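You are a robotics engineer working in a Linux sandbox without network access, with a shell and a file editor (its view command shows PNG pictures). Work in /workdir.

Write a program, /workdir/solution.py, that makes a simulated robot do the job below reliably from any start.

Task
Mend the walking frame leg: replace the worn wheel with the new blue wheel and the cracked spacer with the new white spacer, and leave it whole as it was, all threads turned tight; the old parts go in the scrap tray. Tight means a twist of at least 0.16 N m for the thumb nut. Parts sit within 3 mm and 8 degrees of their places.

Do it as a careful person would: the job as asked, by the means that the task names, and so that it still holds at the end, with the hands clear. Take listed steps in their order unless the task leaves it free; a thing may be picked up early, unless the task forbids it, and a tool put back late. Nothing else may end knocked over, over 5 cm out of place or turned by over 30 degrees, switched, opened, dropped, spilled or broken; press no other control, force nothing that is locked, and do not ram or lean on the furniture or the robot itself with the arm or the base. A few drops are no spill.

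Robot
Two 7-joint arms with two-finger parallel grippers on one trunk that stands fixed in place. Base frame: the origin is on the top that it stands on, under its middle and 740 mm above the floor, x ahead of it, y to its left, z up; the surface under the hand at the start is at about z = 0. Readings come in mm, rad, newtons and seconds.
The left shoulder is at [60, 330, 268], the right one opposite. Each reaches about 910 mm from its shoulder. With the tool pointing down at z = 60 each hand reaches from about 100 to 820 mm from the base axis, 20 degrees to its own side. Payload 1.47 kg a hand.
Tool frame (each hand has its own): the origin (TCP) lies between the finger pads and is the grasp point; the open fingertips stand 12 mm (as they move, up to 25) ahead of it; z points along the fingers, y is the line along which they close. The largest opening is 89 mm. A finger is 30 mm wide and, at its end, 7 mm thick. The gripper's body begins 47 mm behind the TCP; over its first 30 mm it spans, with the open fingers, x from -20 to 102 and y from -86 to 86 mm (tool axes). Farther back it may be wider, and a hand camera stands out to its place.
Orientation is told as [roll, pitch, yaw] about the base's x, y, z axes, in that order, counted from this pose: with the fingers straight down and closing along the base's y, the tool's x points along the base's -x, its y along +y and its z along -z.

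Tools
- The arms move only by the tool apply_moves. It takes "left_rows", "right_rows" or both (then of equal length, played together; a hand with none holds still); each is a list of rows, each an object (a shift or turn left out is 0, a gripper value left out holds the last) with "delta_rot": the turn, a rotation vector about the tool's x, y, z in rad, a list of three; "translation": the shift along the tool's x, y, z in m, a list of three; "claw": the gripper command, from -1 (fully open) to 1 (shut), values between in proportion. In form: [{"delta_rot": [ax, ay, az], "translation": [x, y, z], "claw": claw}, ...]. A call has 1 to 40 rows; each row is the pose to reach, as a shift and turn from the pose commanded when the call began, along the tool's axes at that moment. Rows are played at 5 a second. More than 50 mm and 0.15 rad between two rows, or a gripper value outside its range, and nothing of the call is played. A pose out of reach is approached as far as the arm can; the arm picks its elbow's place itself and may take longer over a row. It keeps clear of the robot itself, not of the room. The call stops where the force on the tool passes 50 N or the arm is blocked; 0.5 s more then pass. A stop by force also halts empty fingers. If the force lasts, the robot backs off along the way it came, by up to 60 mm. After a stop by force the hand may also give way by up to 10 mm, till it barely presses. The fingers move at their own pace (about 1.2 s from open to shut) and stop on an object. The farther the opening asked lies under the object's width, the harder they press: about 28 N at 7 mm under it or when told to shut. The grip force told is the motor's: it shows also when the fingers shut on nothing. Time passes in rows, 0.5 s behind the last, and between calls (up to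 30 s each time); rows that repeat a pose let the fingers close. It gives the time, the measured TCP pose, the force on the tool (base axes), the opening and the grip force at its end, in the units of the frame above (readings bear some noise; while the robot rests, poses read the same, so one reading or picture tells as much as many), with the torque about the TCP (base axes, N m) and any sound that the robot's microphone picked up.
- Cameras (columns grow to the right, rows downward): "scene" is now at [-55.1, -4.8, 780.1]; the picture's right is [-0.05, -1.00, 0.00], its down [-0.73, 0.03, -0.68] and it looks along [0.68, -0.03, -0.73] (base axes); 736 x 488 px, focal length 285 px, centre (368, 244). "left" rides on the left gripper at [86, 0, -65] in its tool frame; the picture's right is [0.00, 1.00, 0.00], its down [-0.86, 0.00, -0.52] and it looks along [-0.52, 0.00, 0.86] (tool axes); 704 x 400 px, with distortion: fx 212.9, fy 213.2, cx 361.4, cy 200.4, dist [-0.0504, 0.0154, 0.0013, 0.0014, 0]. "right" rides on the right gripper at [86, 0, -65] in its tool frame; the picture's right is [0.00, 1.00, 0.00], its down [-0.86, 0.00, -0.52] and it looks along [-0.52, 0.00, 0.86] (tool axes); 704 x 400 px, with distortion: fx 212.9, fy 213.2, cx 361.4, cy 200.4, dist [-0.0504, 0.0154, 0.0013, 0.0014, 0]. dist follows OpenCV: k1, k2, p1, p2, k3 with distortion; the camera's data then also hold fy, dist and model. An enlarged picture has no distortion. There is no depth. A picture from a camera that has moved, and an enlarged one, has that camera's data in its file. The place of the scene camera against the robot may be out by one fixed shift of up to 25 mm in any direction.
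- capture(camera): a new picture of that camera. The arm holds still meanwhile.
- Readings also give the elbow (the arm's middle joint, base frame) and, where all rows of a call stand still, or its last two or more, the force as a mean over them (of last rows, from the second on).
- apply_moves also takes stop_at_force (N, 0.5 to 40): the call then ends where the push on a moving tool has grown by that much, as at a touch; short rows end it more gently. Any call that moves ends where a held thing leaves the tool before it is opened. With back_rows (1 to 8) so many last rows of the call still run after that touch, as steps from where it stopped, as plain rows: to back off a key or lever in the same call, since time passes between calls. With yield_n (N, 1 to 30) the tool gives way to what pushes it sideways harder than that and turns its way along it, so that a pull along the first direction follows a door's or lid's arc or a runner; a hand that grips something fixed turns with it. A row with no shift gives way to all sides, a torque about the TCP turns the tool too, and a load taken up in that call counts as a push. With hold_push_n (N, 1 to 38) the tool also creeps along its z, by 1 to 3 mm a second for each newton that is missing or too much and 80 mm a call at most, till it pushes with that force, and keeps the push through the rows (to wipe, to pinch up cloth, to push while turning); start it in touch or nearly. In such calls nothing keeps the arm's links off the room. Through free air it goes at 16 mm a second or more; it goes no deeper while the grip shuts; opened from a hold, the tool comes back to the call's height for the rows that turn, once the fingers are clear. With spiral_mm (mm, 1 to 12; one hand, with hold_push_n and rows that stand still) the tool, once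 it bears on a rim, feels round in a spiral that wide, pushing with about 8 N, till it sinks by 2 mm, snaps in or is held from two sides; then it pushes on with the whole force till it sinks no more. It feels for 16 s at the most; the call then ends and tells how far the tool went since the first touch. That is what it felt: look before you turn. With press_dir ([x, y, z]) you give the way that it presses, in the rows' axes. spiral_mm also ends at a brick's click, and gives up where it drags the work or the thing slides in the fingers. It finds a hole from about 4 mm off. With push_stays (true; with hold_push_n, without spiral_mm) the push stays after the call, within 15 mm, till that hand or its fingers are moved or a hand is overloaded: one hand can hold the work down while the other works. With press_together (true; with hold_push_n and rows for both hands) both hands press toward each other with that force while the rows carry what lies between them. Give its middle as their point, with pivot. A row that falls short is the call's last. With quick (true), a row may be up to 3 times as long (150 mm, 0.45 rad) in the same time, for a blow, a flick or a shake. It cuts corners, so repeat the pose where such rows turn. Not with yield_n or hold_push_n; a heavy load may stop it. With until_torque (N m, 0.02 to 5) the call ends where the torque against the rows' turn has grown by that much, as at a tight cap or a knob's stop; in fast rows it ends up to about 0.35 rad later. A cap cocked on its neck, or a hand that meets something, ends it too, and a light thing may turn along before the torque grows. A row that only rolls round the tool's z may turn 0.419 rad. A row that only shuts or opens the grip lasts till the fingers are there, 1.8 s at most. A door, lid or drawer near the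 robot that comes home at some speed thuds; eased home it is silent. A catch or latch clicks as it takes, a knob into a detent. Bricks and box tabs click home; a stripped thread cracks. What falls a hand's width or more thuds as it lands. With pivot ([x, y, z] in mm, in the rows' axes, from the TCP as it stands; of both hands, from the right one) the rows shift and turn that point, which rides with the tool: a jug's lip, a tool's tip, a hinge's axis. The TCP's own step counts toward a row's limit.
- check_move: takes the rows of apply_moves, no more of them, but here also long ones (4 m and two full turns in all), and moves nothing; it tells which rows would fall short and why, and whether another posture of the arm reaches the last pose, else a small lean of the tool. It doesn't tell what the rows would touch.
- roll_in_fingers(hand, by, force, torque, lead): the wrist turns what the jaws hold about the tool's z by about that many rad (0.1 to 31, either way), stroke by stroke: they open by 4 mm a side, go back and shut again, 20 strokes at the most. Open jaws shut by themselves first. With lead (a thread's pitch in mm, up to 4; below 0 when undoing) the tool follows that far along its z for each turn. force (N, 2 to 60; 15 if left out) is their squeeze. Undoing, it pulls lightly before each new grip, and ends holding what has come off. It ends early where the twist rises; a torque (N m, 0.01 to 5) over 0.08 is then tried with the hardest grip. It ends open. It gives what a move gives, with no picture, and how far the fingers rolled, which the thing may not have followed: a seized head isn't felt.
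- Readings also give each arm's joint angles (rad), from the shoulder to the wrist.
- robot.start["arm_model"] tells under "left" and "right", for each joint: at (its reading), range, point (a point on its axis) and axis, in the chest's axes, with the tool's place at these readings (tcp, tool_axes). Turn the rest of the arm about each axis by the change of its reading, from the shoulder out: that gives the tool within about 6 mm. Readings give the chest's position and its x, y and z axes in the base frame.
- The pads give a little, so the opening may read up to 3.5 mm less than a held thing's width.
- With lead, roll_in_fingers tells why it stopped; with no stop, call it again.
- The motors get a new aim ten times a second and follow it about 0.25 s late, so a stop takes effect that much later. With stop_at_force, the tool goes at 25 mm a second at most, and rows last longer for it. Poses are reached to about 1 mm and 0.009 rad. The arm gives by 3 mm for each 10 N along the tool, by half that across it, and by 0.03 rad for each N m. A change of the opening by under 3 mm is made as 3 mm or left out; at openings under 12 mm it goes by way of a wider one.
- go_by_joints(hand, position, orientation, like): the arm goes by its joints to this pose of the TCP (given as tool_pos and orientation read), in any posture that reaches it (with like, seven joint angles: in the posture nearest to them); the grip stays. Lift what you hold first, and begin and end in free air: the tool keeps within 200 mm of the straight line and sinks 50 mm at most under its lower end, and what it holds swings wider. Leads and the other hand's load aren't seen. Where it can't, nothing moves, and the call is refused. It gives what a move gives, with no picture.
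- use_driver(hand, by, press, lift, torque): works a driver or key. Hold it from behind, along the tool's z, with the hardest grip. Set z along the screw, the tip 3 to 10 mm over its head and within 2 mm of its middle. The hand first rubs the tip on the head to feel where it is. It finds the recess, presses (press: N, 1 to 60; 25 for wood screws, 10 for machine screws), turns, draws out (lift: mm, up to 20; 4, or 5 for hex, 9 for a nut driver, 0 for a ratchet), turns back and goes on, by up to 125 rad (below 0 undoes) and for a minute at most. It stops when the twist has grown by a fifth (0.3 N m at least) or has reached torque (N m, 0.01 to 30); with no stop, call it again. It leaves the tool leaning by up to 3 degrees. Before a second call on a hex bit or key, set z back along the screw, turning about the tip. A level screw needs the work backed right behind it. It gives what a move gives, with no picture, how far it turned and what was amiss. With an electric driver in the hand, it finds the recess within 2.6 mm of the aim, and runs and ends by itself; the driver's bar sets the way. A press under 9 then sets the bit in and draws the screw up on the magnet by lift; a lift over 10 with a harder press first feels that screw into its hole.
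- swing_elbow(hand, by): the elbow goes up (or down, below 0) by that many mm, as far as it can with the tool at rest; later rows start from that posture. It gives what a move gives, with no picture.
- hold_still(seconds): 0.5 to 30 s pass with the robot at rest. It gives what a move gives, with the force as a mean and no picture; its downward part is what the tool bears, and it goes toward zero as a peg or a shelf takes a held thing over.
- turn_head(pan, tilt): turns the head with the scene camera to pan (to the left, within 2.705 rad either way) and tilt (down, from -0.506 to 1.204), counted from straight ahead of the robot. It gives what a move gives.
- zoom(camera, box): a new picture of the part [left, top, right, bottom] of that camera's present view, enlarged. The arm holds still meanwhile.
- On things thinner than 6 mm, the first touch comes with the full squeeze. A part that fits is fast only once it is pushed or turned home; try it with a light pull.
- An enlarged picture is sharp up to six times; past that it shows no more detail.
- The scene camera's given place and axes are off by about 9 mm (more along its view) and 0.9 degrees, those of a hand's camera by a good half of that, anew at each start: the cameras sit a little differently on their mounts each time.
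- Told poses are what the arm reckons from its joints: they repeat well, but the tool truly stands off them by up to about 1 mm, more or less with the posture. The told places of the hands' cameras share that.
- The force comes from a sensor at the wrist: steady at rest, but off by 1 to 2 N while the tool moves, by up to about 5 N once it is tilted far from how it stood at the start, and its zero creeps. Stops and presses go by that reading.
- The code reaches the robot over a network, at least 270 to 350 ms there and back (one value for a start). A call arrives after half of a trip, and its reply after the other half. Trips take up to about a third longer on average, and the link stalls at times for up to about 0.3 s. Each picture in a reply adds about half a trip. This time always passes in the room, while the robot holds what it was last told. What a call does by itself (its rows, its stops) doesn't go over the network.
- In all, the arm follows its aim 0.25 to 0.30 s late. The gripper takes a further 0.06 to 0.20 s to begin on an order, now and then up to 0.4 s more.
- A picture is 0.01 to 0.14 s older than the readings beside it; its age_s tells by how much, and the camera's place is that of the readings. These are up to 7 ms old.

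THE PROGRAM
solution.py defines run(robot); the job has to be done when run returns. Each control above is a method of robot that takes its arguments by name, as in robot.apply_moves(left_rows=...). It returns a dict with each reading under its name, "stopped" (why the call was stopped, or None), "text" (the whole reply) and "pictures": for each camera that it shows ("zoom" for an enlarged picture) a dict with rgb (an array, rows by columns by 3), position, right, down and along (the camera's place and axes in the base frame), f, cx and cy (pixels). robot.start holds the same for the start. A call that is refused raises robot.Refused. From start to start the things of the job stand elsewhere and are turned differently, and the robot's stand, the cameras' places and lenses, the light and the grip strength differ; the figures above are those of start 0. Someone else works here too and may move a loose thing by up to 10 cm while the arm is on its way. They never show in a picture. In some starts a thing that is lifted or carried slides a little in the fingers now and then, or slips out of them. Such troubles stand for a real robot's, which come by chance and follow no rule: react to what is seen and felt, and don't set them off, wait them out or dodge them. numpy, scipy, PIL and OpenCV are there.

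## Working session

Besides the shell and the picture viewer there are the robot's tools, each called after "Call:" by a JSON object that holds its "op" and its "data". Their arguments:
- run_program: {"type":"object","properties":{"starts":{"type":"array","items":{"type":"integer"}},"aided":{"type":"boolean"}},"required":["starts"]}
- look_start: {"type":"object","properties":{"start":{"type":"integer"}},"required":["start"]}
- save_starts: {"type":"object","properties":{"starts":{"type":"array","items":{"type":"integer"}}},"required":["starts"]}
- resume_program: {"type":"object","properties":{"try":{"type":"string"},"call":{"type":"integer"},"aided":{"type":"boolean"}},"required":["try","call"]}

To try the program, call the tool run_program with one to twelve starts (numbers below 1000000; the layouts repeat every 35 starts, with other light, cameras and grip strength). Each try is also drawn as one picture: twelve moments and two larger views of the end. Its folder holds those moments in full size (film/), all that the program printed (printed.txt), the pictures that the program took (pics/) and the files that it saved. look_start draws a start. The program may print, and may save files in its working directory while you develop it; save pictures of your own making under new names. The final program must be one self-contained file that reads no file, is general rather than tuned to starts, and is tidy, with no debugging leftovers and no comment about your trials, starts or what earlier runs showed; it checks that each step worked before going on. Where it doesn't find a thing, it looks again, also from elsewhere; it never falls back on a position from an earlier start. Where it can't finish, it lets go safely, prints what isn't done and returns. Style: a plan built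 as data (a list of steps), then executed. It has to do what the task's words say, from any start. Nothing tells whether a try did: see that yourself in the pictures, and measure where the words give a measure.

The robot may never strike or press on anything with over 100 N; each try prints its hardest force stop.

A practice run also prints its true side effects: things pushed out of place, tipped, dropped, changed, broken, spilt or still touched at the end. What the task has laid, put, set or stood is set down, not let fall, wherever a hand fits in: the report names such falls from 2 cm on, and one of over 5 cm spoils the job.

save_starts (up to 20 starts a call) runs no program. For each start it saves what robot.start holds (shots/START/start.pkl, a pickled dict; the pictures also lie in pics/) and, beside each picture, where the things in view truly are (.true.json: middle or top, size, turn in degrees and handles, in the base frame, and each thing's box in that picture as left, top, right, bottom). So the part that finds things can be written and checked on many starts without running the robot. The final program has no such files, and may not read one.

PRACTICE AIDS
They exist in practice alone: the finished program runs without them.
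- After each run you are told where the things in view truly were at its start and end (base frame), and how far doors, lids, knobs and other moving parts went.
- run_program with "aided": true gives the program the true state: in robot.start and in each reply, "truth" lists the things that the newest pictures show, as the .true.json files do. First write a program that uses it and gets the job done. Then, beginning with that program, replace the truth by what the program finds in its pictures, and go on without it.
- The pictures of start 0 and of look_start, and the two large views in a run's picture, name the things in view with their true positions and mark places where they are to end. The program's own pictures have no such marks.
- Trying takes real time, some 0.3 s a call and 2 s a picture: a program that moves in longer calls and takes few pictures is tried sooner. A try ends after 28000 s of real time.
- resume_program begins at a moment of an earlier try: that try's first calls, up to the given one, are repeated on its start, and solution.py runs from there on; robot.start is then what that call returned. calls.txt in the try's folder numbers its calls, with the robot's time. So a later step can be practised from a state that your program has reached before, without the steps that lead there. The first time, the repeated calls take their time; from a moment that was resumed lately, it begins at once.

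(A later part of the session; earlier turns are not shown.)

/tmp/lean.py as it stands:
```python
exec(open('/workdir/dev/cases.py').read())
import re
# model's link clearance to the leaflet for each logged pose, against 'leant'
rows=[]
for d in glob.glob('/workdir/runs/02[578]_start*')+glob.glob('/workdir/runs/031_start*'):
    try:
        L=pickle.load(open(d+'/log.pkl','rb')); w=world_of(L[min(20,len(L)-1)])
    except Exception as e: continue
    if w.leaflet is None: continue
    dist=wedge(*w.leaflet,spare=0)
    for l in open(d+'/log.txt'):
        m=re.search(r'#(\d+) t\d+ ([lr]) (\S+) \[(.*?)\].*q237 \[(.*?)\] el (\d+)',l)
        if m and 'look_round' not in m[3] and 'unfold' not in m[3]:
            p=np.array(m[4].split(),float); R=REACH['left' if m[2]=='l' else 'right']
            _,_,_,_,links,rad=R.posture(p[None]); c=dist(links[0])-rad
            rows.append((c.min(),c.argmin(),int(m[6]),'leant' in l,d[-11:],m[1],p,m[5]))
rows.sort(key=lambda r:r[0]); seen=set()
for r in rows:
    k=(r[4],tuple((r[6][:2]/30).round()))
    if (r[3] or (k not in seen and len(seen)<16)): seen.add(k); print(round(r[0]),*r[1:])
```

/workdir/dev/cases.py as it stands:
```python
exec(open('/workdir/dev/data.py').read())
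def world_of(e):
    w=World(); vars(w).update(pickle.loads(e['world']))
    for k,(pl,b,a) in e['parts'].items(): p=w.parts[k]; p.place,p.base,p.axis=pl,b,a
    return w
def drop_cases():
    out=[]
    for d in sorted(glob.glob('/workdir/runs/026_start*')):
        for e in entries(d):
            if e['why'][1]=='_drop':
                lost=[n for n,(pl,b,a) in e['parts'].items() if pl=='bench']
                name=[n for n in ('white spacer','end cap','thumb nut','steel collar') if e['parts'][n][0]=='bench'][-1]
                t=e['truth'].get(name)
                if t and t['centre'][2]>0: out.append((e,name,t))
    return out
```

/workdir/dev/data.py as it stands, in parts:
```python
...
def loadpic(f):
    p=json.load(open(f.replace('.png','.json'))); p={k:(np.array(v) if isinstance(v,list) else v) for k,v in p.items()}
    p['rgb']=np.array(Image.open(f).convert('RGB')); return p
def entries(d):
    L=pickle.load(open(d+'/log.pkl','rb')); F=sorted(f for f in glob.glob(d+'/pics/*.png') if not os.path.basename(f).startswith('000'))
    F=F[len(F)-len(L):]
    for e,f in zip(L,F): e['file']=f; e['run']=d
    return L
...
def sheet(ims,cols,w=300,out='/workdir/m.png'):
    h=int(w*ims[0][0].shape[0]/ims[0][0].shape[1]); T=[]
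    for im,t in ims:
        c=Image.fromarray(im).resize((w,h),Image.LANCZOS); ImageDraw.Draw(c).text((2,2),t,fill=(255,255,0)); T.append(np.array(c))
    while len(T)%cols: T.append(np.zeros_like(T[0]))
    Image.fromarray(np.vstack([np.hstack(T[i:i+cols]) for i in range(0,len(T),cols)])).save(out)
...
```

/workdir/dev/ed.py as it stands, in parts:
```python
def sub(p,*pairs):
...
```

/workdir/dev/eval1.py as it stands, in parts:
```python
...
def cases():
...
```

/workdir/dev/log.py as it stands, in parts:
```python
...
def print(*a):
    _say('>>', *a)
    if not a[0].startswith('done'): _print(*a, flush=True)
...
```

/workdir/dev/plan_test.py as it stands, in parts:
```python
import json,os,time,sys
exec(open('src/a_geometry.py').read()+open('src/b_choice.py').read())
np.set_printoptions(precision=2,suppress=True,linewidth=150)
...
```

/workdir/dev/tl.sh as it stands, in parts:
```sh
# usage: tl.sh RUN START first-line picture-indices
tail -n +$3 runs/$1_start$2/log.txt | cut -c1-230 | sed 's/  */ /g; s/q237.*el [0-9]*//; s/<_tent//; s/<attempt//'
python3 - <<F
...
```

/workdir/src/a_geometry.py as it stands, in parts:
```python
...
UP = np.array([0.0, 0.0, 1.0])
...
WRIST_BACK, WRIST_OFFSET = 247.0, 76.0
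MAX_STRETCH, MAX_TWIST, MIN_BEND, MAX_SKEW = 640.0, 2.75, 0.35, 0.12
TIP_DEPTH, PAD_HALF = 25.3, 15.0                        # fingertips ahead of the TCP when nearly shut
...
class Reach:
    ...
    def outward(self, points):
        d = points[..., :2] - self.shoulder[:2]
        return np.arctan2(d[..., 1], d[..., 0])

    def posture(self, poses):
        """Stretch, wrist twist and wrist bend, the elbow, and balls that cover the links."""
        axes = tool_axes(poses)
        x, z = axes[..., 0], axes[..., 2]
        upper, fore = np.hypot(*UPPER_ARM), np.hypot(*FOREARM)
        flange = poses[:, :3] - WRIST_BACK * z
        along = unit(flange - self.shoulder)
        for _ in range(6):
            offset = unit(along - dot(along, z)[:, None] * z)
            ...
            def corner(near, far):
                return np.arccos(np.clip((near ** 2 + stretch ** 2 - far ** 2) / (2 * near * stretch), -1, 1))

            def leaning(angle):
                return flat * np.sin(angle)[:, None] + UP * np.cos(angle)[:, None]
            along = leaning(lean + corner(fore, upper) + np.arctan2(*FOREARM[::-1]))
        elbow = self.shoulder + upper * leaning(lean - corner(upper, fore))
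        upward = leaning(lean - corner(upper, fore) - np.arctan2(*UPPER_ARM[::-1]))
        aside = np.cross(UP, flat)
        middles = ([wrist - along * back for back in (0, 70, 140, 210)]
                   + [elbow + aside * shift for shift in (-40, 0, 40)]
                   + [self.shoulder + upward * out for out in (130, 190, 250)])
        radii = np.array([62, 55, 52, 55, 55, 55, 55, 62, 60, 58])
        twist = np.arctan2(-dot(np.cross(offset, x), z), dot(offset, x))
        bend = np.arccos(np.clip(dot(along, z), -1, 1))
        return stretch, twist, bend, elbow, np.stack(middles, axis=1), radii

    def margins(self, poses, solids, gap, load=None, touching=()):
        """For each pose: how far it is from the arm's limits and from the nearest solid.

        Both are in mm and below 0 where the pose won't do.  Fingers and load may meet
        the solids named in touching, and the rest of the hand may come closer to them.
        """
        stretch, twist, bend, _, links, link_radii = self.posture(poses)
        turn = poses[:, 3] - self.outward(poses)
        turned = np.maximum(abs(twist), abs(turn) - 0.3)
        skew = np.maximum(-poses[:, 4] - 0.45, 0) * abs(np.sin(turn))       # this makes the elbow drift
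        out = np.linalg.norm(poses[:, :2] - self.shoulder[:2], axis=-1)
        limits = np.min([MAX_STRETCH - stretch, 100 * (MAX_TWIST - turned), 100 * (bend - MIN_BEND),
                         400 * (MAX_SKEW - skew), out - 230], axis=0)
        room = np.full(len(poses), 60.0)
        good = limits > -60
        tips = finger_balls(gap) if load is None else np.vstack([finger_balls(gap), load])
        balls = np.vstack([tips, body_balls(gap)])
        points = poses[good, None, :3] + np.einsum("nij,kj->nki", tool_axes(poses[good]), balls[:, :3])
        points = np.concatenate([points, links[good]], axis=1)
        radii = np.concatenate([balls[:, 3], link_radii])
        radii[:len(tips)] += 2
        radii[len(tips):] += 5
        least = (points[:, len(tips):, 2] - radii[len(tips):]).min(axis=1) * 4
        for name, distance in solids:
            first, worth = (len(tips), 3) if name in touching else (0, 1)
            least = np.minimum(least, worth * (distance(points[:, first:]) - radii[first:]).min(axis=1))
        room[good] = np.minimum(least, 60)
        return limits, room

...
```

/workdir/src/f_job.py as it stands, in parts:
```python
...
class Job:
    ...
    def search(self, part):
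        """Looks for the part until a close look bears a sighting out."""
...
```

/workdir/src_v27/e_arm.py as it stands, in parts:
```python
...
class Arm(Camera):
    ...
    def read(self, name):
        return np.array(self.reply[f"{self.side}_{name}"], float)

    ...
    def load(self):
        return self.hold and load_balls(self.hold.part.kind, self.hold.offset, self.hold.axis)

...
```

View /workdir/m.png

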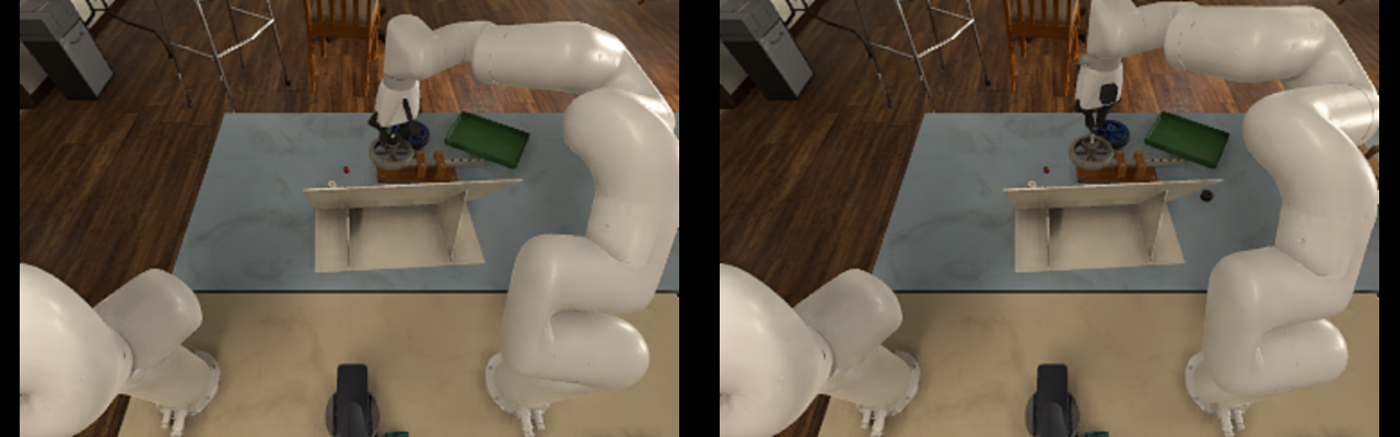

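```bash
cd /workdir && cat dev/ed.py && python3 - <<'F'
exec(open('/workdir/dev/ed.py').read())
sub('src/a_geometry.py',
("""        aside = np.cross(UP, flat)
        middles = ([wrist - along * back for back in (0, 70, 140, 210)]
                   + [elbow + aside * shift for shift in (-40, 0, 40)]
                   + [self.shoulder + upward * out for out in (130, 190, 250)])
        radii = np.array([62, 55, 52, 55, 55, 55, 55, 62, 60, 58])
""","""        left = np.cross(UP, flat)
        sag = 70 * np.maximum(self.crossing(poses) - 0.3, 0)[:, None] * UP       # the elbow rolls aside there
        middles = ([wrist - along * back - sag * back / 300 for back in (0, 70, 140, 210)]
                   + [elbow + left * shift + along * on - sag for shift, on in ((40, 0), (-20, 0), (-80, 0), (-65, 60))]
                   + [self.shoulder + upward * out for out in (130, 190, 250)])
        radii = np.array([62, 55, 52, 55, 55, 55, 58, 58, 62, 60, 58])
"""),
("""    def posture(self, poses):""","""    def crossing(self, points):
        \"\"\"The angle by which the arm reaches across toward the other one.\"\"\"
        return -self.sign * self.outward(points)

    def posture(self, poses):"""))
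F
python3 /tmp/lean.py | cut -c1-150 | awk 'NR<=14 || /True/'; python3 dev/plan2.py > /tmp/p2.txt; grep -c . /tmp/p2.txt; grep TROUB /tmp/p2.txt; cut -c1-100 /tmp/p2.txt | head -40
```

```text
def sub(p,*pairs):
    s=open(p).read()
    for a,b in pairs:
        if isinstance(a,tuple):
            i=s.index(a[0]); s=s[:i]+b+(s[s.index(a[1],i):] if a[1] else '')
        else:
            assert a in s,a
            s=s.replace(a,b)
    open(p,'w').write(s)
-33 7 21 False /031_start5 75 [565.6  164.5   26.4    0.37  -0.  ] 1.14 0.26 0.5 
-31 7 35 True /031_start5 149 [565.7  163.4   26.9    0.77  -0.  ] 1.17 0.44 0.16
-26 7 8 False 025_start16 133 [628.6  215.4   50.7    0.36  -0.52] 1.07 0.08 0.81
-26 7 58 False 031_start17 202 [ 511.3  -240.3    91.1    -2.2    -0.39]  1.21  0.8  -1.27
-25 7 3 False 028_start17 1017 [ 662.7  -194.4    87.4    -0.72   -0.39] 1.14 0.04 0.02
-23 7 11 False 028_start33 927 [ 485.9  -344.7   110.8    -1.01   -0.39] 1.1  0.15 0.06
-22 7 18 False 027_start16 71 [490.8 215.   26.9   0.5   0. ] 1.06 0.19 0.48
-22 7 2 False 028_start22 168 [555.2  115.9   31.4    2.13   0.52]  1.1  -0.03 -1.06
-18 7 15 False 028_start33 659 [ 555.4  -276.6    84.7    -0.89   -0.4 ] 1.04 0.15 0.07
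-17 7 34 False 025_start16 149 [497.2  204.6   26.5    0.89  -0.  ] 1.06 0.33 0.14
-13 7 39 False 027_start63 73 [440.9  239.9   27.4    0.38   0.  ] 1.04 0.37 0.77
-10 7 23 False 028_start17 1480 [ 609.   -145.8    87.2     0.58   -0.4 ]  1.09 -0.31  1.47
-9 7 33 False 028_start29 275 [717.6   12.5   30.6    0.74  -0.52]  1.13 -0.34  1.51
-8 7 14 False 031_start21 62 [540.4 163.4  30.7   0.4  -0. ] 1.02 0.14 0.46
0 7 63 True /031_start8 154 [407.5  278.3  117.4    2.33  -0.  ]  1.11  0.86 -1.  
0 7 64 True /031_start8 153 [407.3  278.2  116.2    2.33  -0.  ]  1.11  0.86 -1.  
14 4 107 True /025_start4 188 [575.4  244.6   58.7    1.65  -0.79]  1.23  0.82 -1.14
14 4 107 True /025_start4 187 [575.5  244.2   58.3    1.65  -0.79]  1.22  0.82 -1.14
15 4 108 True /025_start4 186 [574.7  243.8   57.1    1.65  -0.78]  1.22  0.82 -1.14
15 4 107 True /025_start4 185 [574.9  243.8   58.     1.65  -0.79]  1.22  0.82 -1.14
34 4 107 True /025_start4 189 [574.6  244.2   96.6    1.65  -0.79]  1.15  0.84 -1.11
221 7 20 True /031_start8 155 [302.7   96.2  368.8    1.05   0.  ] 0.1  1.   0.06
32
63 ww:R0/37 cs:R30/61 TROUBLE white spacer none 2s
0 ww:R-15/39 cs:R30/75 ws:L30/76 bw:L-15/37 2s
1 ww:R-15/41 cs:R30/78 ws:L30/98 bw:L-15/37 8s
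2 ww:R0/23 cs:R30/52 ws:R-15/173>R30/27 bw:L0/40 6s
3 ww:L-15/49 cs:R30/96 ws:L30/71 bw:L15/12 6s
4 ww:R0/62 cs:R30/52 ws:R30/58 bw:L15/53 2s
5 ww:R-15/41 cs:R30/64 ws:R30/51 bw:R-15/46 3s
7 ww:R0/22 cs:R30/62 ws:L30/132 bw:L15/17 5s
8 ww:R0/62 cs:R30/71 ws:R30/50 bw:L0/40 4s
10 ww:R0/22 cs:R30/46 ws:R30/92 bw:R-15/17 2s
11 ww:R0/62 cs:R30/47 ws:L30/71 bw:L15/14 2s
12 ww:R0/63 cs:R30/63 ws:L30/74 bw:L15/12 2s
13 ww:R30/120 cs:R30/187>R-15/80 ws:R-15/183>R30/59 bw:L-15/60 9s
14 ww:R0/24 cs:R30/46 ws:R30/58 bw:R0/4 3s
16 ww:R0/22 cs:R30/54 ws:R30/82 bw:L15/56 3s
17 ww:R0/22 cs:R30/46 ws:R30/55 bw:R0/13 3s
18 ww:R0/31 cs:R30/61 ws:R30/55 bw:R-15/21 2s
19 ww:R0/22 cs:R30/45 ws:R30/51 bw:R-15/21 3s
20 ww:R0/63 cs:R30/72 ws:L30/67 bw:L0/15 3s
21 ww:R0/34 cs:R30/66 ws:R30/52 bw:L-30/153 6s
22 ww:R0/69 cs:R30/46 ws:L30/93 bw:L-15/15 3s
23 ww:R0/63 cs:R30/49 ws:L30/70 bw:L15/12 2s
24 ww:R0/69 cs:R30/70 ws:R30/76 bw:L0/48 2s
25 ww:R-15/79 cs:R30/75 ws:L30/66 bw:L0/13 3s
26 ww:R0/30 cs:R30/68 ws:R30/47 bw:L-15/55 2s
27 ww:R-15/77 cs:R30/75 ws:R30/73 bw:L15/52 2s
29 ww:R0/63 cs:R30/73 ws:R30/73 bw:L0/40 3s
30 ww:R0/63 cs:R30/60 ws:R30/61 bw:L0/40 3s
31 ww:R0/23 cs:R30/50 ws:R30/62 bw:R-15/17 2s
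32 ww:R0/63 cs:R30/54 ws:L30/65 bw:L15/12 2s
33 ww:R0/23 cs:R30/50 ws:R30/67 bw:R-15/19 2s
34 ww:R-15/77 cs:R30/65 ws:L30/74 bw:L15/13 3s
63 ww:R0/37 cs:R30/61 TROUBLE white spacer none 2s
```

```bash
cd /workdir && grep -E "choose_transfer white" runs/027_start63/log.txt | sed 's/  */ /g'; python3 - <<'F'
exec(open('/workdir/dev/ed.py').read())
sub('src/a_geometry.py',
("radii = np.array([62, 55, 52, 55, 55, 55, 58, 58, 62, 60, 58])","radii = np.array([62, 55, 52, 55, 55, 55, 52, 48, 62, 60, 58])"),
("sag = 70 *","sag = 55 *"),
("400 * (MAX_SKEW - skew), out - 230], axis=0)","400 * (MAX_SKEW - skew), 150 * (MAX_CROSSING - self.crossing(poses)), out - 230], axis=0)"),
("MAX_STRETCH, MAX_TWIST, MIN_BEND, MAX_SKEW = 640.0, 2.75, 0.35, 0.12","MAX_STRETCH, MAX_TWIST, MIN_BEND, MAX_SKEW, MAX_CROSSING = 640.0, 2.75, 0.35, 0.12, 0.95"))
F
python3 /tmp/lean.py | cut -c1-150 | awk 'NR<=6 || /True/'; python3 dev/plan2.py > /tmp/p3.txt; grep TROUB /tmp/p3.txt; grep ">" /tmp/p3.txt| cut -c1-100; tail -1 /tmp/p3.txt
```

```text
 choose_transfer white spacer left [805.43 0.67 30.91 2.38 0.52] -> [591.79 -54.98 82.91 1.36 0.52] axle cost 133
-16 7 21 False /031_start5 75 [565.6  164.5   26.4    0.37  -0.  ] 1.14 0.26 0.5 
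-15 7 35 True /031_start5 149 [565.7  163.4   26.9    0.77  -0.  ] 1.17 0.44 0.16
-10 7 3 False 028_start17 1017 [ 662.7  -194.4    87.4    -0.72   -0.39] 1.14 0.04 0.02
-9 7 8 False 025_start16 133 [628.6  215.4   50.7    0.36  -0.52] 1.07 0.08 0.81
-7 7 58 False 031_start17 202 [ 511.3  -240.3    91.1    -2.2    -0.39]  1.21  0.8  -1.27
-7 7 11 False 028_start33 927 [ 485.9  -344.7   110.8    -1.01   -0.39] 1.1  0.15 0.06
20 7 63 True /031_start8 154 [407.5  278.3  117.4    2.33  -0.  ]  1.11  0.86 -1.  
20 7 64 True /031_start8 153 [407.3  278.2  116.2    2.33  -0.  ]  1.11  0.86 -1.  
22 4 107 True /025_start4 188 [575.4  244.6   58.7    1.65  -0.79]  1.23  0.82 -1.14
22 4 107 True /025_start4 187 [575.5  244.2   58.3    1.65  -0.79]  1.22  0.82 -1.14
23 4 108 True /025_start4 186 [574.7  243.8   57.1    1.65  -0.78]  1.22  0.82 -1.14
23 4 107 True /025_start4 185 [574.9  243.8   58.     1.65  -0.79]  1.22  0.82 -1.14
42 4 107 True /025_start4 189 [574.6  244.2   96.6    1.65  -0.79]  1.15  0.84 -1.11
240 8 20 True /031_start8 155 [302.7   96.2  368.8    1.05   0.  ] 0.1  1.   0.06
63 ww:R0/37 cs:R30/61 TROUBLE white spacer none 2s
2 ww:R0/23 cs:R30/52 ws:R-15/173>R30/27 bw:L0/40 6s
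13 ww:R30/120 cs:R30/187>R-15/80 ws:R-15/183>R30/59 bw:L-15/60 11s
63 ww:R0/37 cs:R30/61 TROUBLE white spacer none 2s
```

```bash
cd /workdir && python3 - <<'F'
exec(open('/workdir/dev/ed.py').read())
sub('src/a_geometry.py',
(("        left = np.cross(UP, flat)","        twist = np.arctan2"),"""        roll = np.maximum(self.crossing(poses) - 0.3, 0)[:, None]      # the elbow rolls outward to clear the trunk
        left = np.cross(UP, flat) - self.sign * roll * UP
        rolled = elbow + 70 * self.sign * roll * np.cross(UP, flat) - 20 * roll * UP
        middles = ([wrist - along * back for back in (0, 70, 140, 210)]
                   + [rolled + 40 * left, rolled - 15 * left, rolled - 70 * left + 20 * along]
                   + [self.shoulder + upward * out for out in (130, 190, 250)])
        radii = np.array([62, 55, 52, 55, 55, 55, 55, 62, 60, 58])
"""))
F
python3 /tmp/lean.py | cut -c1-150 | awk 'NR<=9 || /True/'; python3 dev/plan2.py > /tmp/p3.txt; grep TROUB /tmp/p3.txt; grep ">" /tmp/p3.txt| cut -c1-100; tail -1 /tmp/p3.txt
```

```text
-22 6 21 False /031_start5 75 [565.6  164.5   26.4    0.37  -0.  ] 1.14 0.26 0.5 
-21 6 35 True /031_start5 149 [565.7  163.4   26.9    0.77  -0.  ] 1.17 0.44 0.16
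-15 6 18 False 027_start16 71 [490.8 215.   26.9   0.5   0. ] 1.06 0.19 0.48
-11 6 8 False 025_start16 133 [628.6  215.4   50.7    0.36  -0.52] 1.07 0.08 0.81
-10 6 2 False 028_start22 168 [555.2  115.9   31.4    2.13   0.52]  1.1  -0.03 -1.06
-9 6 39 False 027_start63 73 [440.9  239.9   27.4    0.38   0.  ] 1.04 0.37 0.77
-9 6 63 True /031_start8 154 [407.5  278.3  117.4    2.33  -0.  ]  1.11  0.86 -1.  
-8 6 64 True /031_start8 153 [407.3  278.2  116.2    2.33  -0.  ]  1.11  0.86 -1.  
-8 6 34 False 025_start16 149 [497.2  204.6   26.5    0.89  -0.  ] 1.06 0.33 0.14
53 8 107 True /025_start4 187 [575.5  244.2   58.3    1.65  -0.79]  1.22  0.82 -1.14
53 8 107 True /025_start4 188 [575.4  244.6   58.7    1.65  -0.79]  1.23  0.82 -1.14
53 8 108 True /025_start4 186 [574.7  243.8   57.1    1.65  -0.78]  1.22  0.82 -1.14
53 8 107 True /025_start4 185 [574.9  243.8   58.     1.65  -0.79]  1.22  0.82 -1.14
67 8 107 True /025_start4 189 [574.6  244.2   96.6    1.65  -0.79]  1.15  0.84 -1.11
202 6 20 True /031_start8 155 [302.7   96.2  368.8    1.05   0.  ] 0.1  1.   0.06
2 ww:R0/23 cs:R30/52 ws:R-15/173>R30/27 bw:L0/40 6s
13 ww:R30/120 cs:R30/187>R-15/80 ws:R-15/183>R30/59 bw:L-15/60 10s
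63 ww:R0/37 cs:R30/61 ws:L30/147 bw:L15/17 9s
```

```bash
cd /workdir; sed -i "s/F=sorted(f for f in glob.glob(d+'\/pics\/\*.png') if not os.path.basename(f).startswith('000'))/F=sorted((f for f in glob.glob(d+'\/pics\/*.png') if not os.path.basename(f).startswith('000')),key=lambda f:int(os.path.basename(f).split('_')[0]))/" dev/data.py; f(){ sed 's/  */ /g; s/q237.*el [0-9]*//; s/<_dropping_go//; s/ F \[.*\] Mz [-0-9.]*//' | cut -c1-${1:-190}; }; grep -A900 "end cap slipped" runs/031_start22/log.txt | grep -E "choose_rescue|>>|find_part.* 20 " | f 200 | head -36; cat > /tmp/v.py <<'F'
exec(open('/workdir/dev/data.py').read())
L={e['n']:e for e in entries('runs/031_start0')}; ims=[(loadpic(L[152]['file'])['rgb'],'0 #152')]
L=entries('runs/031_start22')
for nm in ('end cap','steel collar'):
    es=[e for e in L if e.get('part')==nm and e['why'][1]=='watch' and e['n']>100]
    ims.append((loadpic(es[len(es)//3]['file'])['rgb'],f"22 {nm} #{es[len(es)//3]['n']}"))
sheet(ims,3,w=500)
F
python3 /tmp/v.py
```

```text
 >> the end cap slipped out of the fingers
 find_part #63 end cap [586. 101. 0.] 20 [] ('true', [587.0, 103.0, 9.0], 'tilt', 88)
 find_part #66 end cap [586. 101. 0.] 20 [] ('true', [587.0, 103.0, 9.0], 'tilt', 88)
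 find_part #69 end cap [586. 101. 0.] 20 [(0.56, [586.3, 102.6, 9.0], 0), (0.44, [589.5, 105.7, 9.0], 0)] ('true', [587.0, 103.0, 9.0], 'tilt', 88)
 choose_rescue end cap [586.35 102.64 9. ] [-0.72 -0.69 0. ] None
 >> no hand can bring the end cap to the bench for now
 >> done: pull off the end cap
 find_part #85 thumb nut [616. 240. 0.] 20 [(0.56, [614.7, 239.7, 8.0], 1), (0.27, [623.2, 236.4, 15.8], 0)] ('true', [615.0, 240.0, 8.0], 'tilt', 0)
 >> done: unscrew the thumb nut
 >> the steel collar slipped out of the fingers
 find_part #118 steel collar [ 592. -198. 0.] 20 [(0.31, [580.9, -215.9, 12.0], 0), (0.25, [579.0, -191.6, 12.0], 0)] None
 find_part #121 steel collar [ 592. -198. 0.] 20 [(0.26, [588.3, -185.3, 12.0], 0), (0.23, [589.6, -194.8, 12.0], 0)] None
 find_part #125 steel collar [ 592. -198. 0.] 20 [(0.17, [601.6, -198.3, 12.0], 0), (0.14, [604.6, -205.9, 12.0], 0)] None
 find_part #128 steel collar [ 596. -273. 0.] 20 [(0.14, [615.1, -259.1, 12.0], 0), (0.14, [613.9, -268.1, 12.0], 0)] None
 find_part #131 steel collar [ 596. -273. 0.] 20 [(0.15, [586.3, -256.1, 12.0], 0), (0.1, [612.7, -252.9, 12.0], 0)] None
 find_part #134 steel collar [ 596. -273. 0.] 20 [(0.12, [615.2, -257.7, 12.0], 0), (0.1, [607.7, -254.2, 12.0], 0)] None
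 find_part #179 steel collar [589. 4. 89.] 20 [(0.3, [571.7, -14.0, 101.0], 0), (0.26, [610.3, 2.8, 101.0], 0)] None
 find_part #182 steel collar [589. 4. 89.] 20 [(0.31, [608.2, 18.8, 101.0], 0), (0.26, [602.3, 18.1, 101.0], 0)] None
 find_part #186 steel collar [589. 4. 89.] 20 [(0.43, [577.8, 2.0, 101.0], 0), (0.4, [577.8, -0.9, 101.0], 0)] None
 find_part #187 steel collar [578. 4. 86.] 20 [(0.07, [559.8, -16.3, 97.7], 0)] None
 find_part #190 steel collar [639. 14. 89.] 20 [(0.3, [628.9, 26.9, 101.0], 0), (0.28, [634.8, 31.0, 101.0], 0)] None
 find_part #193 steel collar [639. 14. 89.] 20 [(0.29, [624.4, 14.5, 101.0], 0), (0.25, [638.4, 8.3, 101.0], 0)] None
 find_part #196 steel collar [639. 14. 89.] 20 [(0.3, [640.9, 12.8, 101.0], 0), (0.27, [644.0, 30.2, 101.0], 0)] None
 find_part #198 steel collar [603. 3. 89.] 20 [(0.33, [604.7, 3.0, 100.8], 0), (0.1, [592.3, 3.6, 93.3], 1)] None
 find_part #224 steel collar [593. -82. 13.] 20 [(0.3, [589.9, -75.9, 25.0], 0), (0.27, [597.4, -76.7, 25.0], 0)] None
 find_part #227 steel collar [593. -82. 13.] 20 [(0.38, [598.2, -81.9, 25.0], 0), (0.31, [594.7, -82.1, 25.0], 0)] None
 find_part #228 steel collar [598. -82. 13.] 20 [(0.39, [598.3, -82.5, 25.0], 0), (0.38, [593.2, -82.4, 25.0], 0)] None
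 find_part #230 steel collar [594. -82. 14.] 20 [(0.36, [598.0, -81.7, 26.3], 0), (0.34, [593.6, -81.7, 26.3], 0)] None
 find_part #232 steel collar [594. -84. 9.] 20 [(0.42, [597.9, -83.6, 21.2], 0), (0.35, [593.5, -83.8, 21.2], 0)] None
 find_part #234 steel collar [594. -83. 13.] 20 [(0.36, [597.7, -82.1, 25.2], 0), (0.32, [593.6, -81.7, 25.2], 0)] None
 choose_rescue steel collar [593.41 -82.35 26.21] [1. 0.1 0. ] None
 >> no hand can bring the steel collar to the bench for now
 >> done: lift off the steel collar
 find_part #264 worn wheel [ 696. -302. 4.] 20 [(0.69, [695.7, -301.7, 23.0], 1), (0.27, [698.6, -297.2, 33.0], 1)] ('true', [695.0, -300.0, 23.0], 'tilt', 0)
 >> done: lift off the worn wheel
 find_part #278 cracked spacer [ 670. -383. 4.] 20 [(0.65, [670.7, -384.4, 12.0], 1), (0.57, [670.9, -383.5, 12.0], 1)] ('true', [669.0, -383.0, 12.0], 'tilt', 0)
```

View /workdir/m.png

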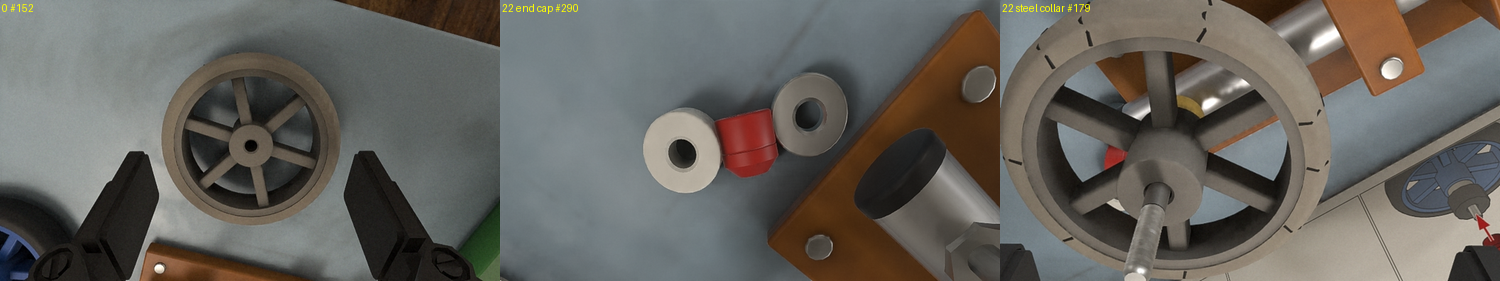

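```bash
cd /workdir && ls shots | tr '\n' ' '; ls runs | grep -E "start(6|9|15|41|44|50|76|79|85)$" | tr '\n' ' '; python3 - <<'F'
from PIL import Image
import glob
T=Image.new('RGB',(1560,800))
for i,s in enumerate((6,9,15)):
    f=glob.glob(f'/workdir/shots/{s}/pics/*scene.png')[0]; im=Image.open(f).convert('RGB')
    T.paste(im.crop((240,130,560,376)).resize((520,400),Image.LANCZOS),(i*520,0))
    f=glob.glob(f'/workdir/shots/{s}/pics/*{"left" if s!=9 else "right"}.png')[0]; im=Image.open(f).convert('RGB')
    T.paste(im.crop((92,0,612,400)),(i*520,400))
T.save('/workdir/m.png')
F
```

```text
0 1 10 11 12 13 14 15 16 17 18 19 2 20 21 22 23 24 25 26 27 29 3 30 31 32 33 34 35 36 37 38 39 4 40 41 42 43 44 45 5 50 6 63 7 76 79 8 85 9 004_start6 005_start6 022_start6 022_start9 029_start15 029_start6 030_start15 
```

View /workdir/m.png

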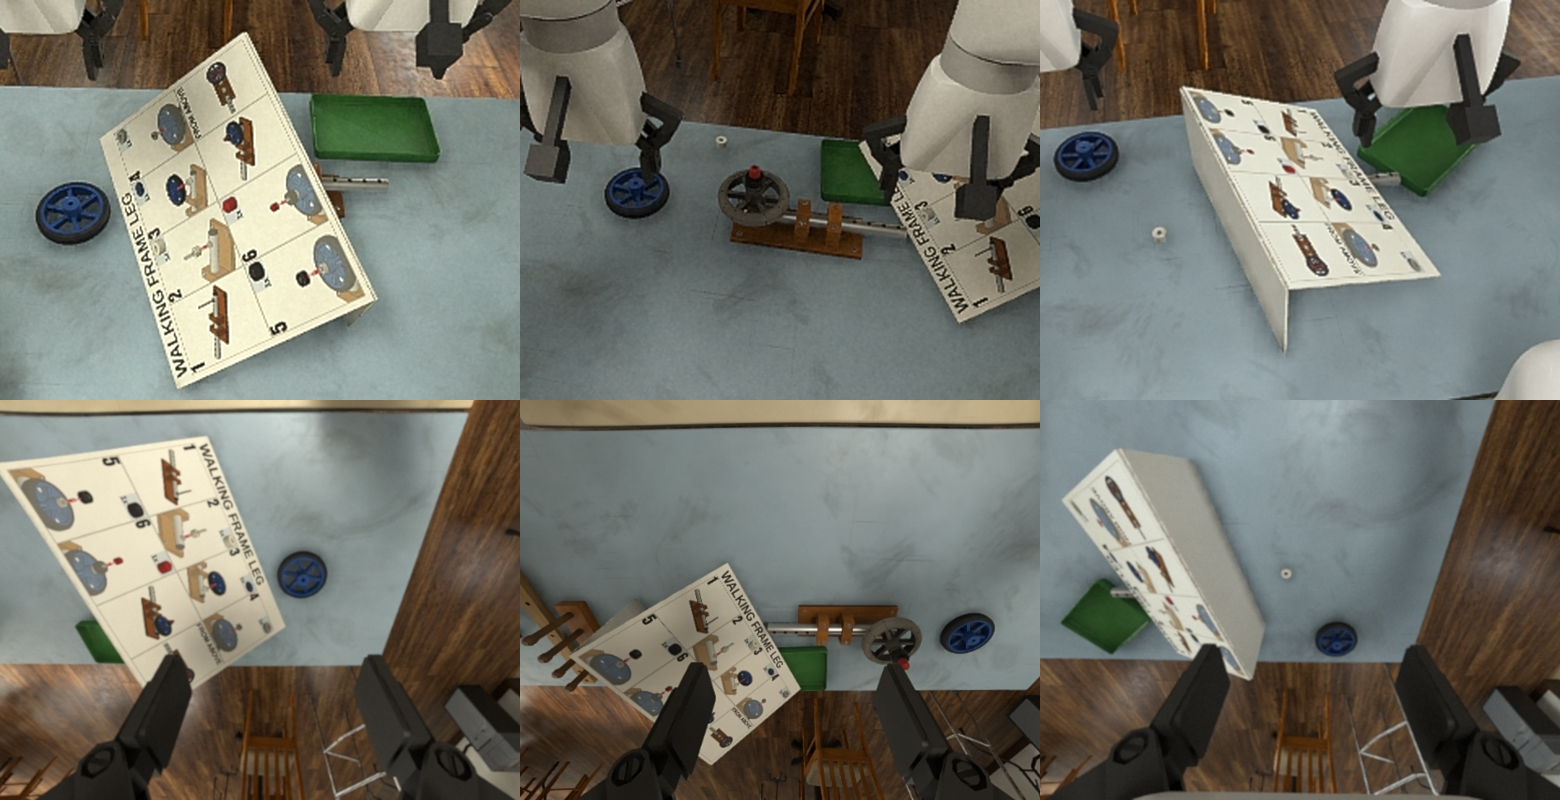

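```bash
cd /workdir && cat dev/resc.py; cat > dev/lost.py <<'F'
# pictures of dropped parts with their truth: (entry, name, truth)
exec(open('/workdir/dev/cases.py').read())
def lost_pictures(runs, test, whys=('watch','sightings')):
    out=[]
    for d in runs:
        try: L=entries(d)
        except Exception as x: continue
        last={}
        for e in L:
            n=e.get('part'); t=e['truth'].get(n)
            if t and e['why'][1] in whys and e['parts'][n][0] not in('axle','hand') and test(n,t):
                e['t']=t; out.append(e)
    return out
DROPRUNS=sorted(glob.glob('/workdir/runs/028_start*')+glob.glob('/workdir/runs/03[1-9]_start*'))
if __name__=='__main__':
    import collections
    C=collections.Counter()
    for e in lost_pictures(DROPRUNS,lambda n,t: t['centre'][2]>0 and (8<t['tilt']<80 or 100<t['tilt']<172 or ('wheel' in n and (t['tilt']>8 or t['centre'][2]>30)) or t['centre'][2]>26)):
        t=e['t']; C[e['run'][-11:],e['part'],tuple(t['centre']),t['tilt']]+=1
    for k,v in C.items(): print(*k,v)
F
python3 dev/lost.py
```

```text
exec(open('/workdir/dev/plan2.py').read().split("if __name__")[0])
rng=np.random.default_rng(int(sys.argv[1])); S=[s for s in sorted(WS)]
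import collections; res=collections.Counter()
for i in range(int(sys.argv[2])):
    s=S[rng.integers(len(S))]; w=world_for(s)
    name=['end cap','end cap','steel collar','white spacer','thumb nut','blue wheel','cracked spacer'][i%7]
    for n in ('end cap','thumb nut','steel collar','worn wheel','cracked spacer'):
        w.parts[n].place='hand'
    p=w.parts[name]; k=p.kind; p.place='bench'
    u=rng.choice([0,0,0,-0.7,-1]) if name=='end cap' else 0.9 if k.is_wheel else 0
    while True:
        c=w.axle+[rng.uniform(-150,220),rng.uniform(-300,300),0]
        if min(d(c+UP*10) for n,d in w.solids() if n!=name)>k.radius+3: break
    b,a=resting_at(k,0,u)(np.array([[c[0],c[1],rng.uniform(0,6.28)]])); p.base,p.axis=b[0],a[0]
    out=[]; t0=time.time(); ok=False
    for j in range(5):
        m=choose_rescue(w,p,'tray' if name=='cracked spacer' else 'axle',{'left':0,'right':40},[])
        if m is None: out.append('NONE'); break
        ax=tool_axes(m.put)@(p.axis@tool_axes(m.take)); out.append(f"{m.side[0]}{m.take[4]:.2f}>{m.put[4]:.2f}/{m.cost:.0f}")
        u2=abs(ax[2]) if k.bore[1] else ax[2]
        if u2>0.85 or m.place=='tray': ok=True; break
        u2=0 if u2>-0.5 else u2
        b,a=resting_at(k,0,u2)(np.array([[m.spot[0],m.spot[1],np.arctan2(ax[1],ax[0])]])); p.base,p.axis=b[0],a[0]
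    res[ok]+=1
    print(s,name,u,c[:2].round(),*out,'%.0fs'%(time.time()-t0),flush=True)
print(res)
028_start17 worn wheel (704.0, -179.0, 29.0) 10 138
028_start21 worn wheel (851.0, -130.0, 19.0) 180 2
028_start21 worn wheel (854.0, -128.0, 19.0) 180 4
028_start21 worn wheel (859.0, -128.0, 19.0) 180 4
028_start21 worn wheel (860.0, -128.0, 19.0) 180 3
028_start21 worn wheel (861.0, -128.0, 19.0) 180 2
028_start25 blue wheel (585.0, 112.0, 44.0) 28 566
028_start33 end cap (598.0, 171.0, 10.0) 135 2
031_start17 thumb nut (558.0, -91.0, 93.0) 55 102
031_start18 worn wheel (554.0, -155.0, 74.0) 0 85
031_start19 end cap (561.0, 31.0, 101.0) 0 5
031_start20 thumb nut (606.0, 19.0, 97.0) 27 96
031_start20 thumb nut (730.0, -351.0, 29.0) 55 853
031_start21 worn wheel (663.0, -198.0, 74.0) 0 76
```

```bash
cd /workdir && cat > /tmp/ax.py <<'F'
import re,glob,numpy as np,pickle,collections
R=collections.defaultdict(list)
for d in glob.glob('/workdir/runs/02[578]_start*')+glob.glob('/workdir/runs/031_start*'):
    try: L={e['n']:e for e in pickle.load(open(d+'/log.pkl','rb'))}
    except: continue
    for l in open(d+'/log.txt'):
        m=re.search(r"find_on_axle #(\d+) (\w+ \w+) ([-\d.]+) \[(.*?)\] (?:\('true', \[(.*?)\])?",l)
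        if m and int(m[1]) in L:
            b=np.array(m[4].split(),float); on=m[5] and np.linalg.norm((np.array(m[5].split(','),float)-b)[:2])<6
            R[L[int(m[1])]['why'][2],m[2],'on' if on else 'off' if m[5] else '?'].append(float(m[3]))
for k in sorted(R): v=np.sort(R[k]); print(*k,len(v),v[:4] if k[2]=='on' else v[-4:],'med',np.median(v))
F
python3 /tmp/ax.py
```

```text
check_seat blue wheel ? 1 [0.34] med 0.34
check_seat blue wheel on 32 [0.3  0.3  0.34 0.47] med 0.54
check_seat end cap ? 3 [0.57 0.61 0.64] med 0.61
check_seat end cap on 23 [0.5  0.53 0.53 0.55] med 0.64
check_seat steel collar ? 1 [0.42] med 0.42
check_seat steel collar on 30 [0.34 0.36 0.36 0.36] med 0.41
check_seat thumb nut ? 4 [0.46 0.48 0.51 0.54] med 0.495
check_seat thumb nut on 52 [0.38 0.38 0.44 0.45] med 0.5
check_seat white spacer ? 2 [0.45 0.49] med 0.47
check_seat white spacer on 34 [0.31 0.32 0.34 0.34] med 0.425
search blue wheel off 1 [0.] med 0.0
search end cap off 23 [0. 0. 0. 0.] med 0.0
search steel collar ? 3 [0.   0.09 0.14] med 0.09
search steel collar off 1 [0.12] med 0.12
sightings blue wheel ? 35 [0. 0. 0. 0.] med 0.0
sightings blue wheel off 39 [0.05 0.05 0.05 0.05] med 0.0
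sightings cracked spacer off 3 [0. 0. 0.] med 0.0
sightings end cap off 8 [-0. -0.  0.  0.] med 0.0
sightings steel collar ? 4 [0.03 0.07 0.1  0.15] med 0.085
sightings steel collar off 13 [0.12 0.12 0.15 0.16] med 0.09
sightings thumb nut ? 1 [0.13] med 0.13
sightings thumb nut off 90 [0.2  0.2  0.21 0.24] med 0.025
sightings white spacer off 100 [0.19 0.19 0.2  0.22] med 0.07500000000000001
sightings worn wheel ? 5 [0.02 0.03 0.04 0.05] med 0.03
sightings worn wheel off 14 [0.05 0.05 0.06 0.07] med 0.03
```

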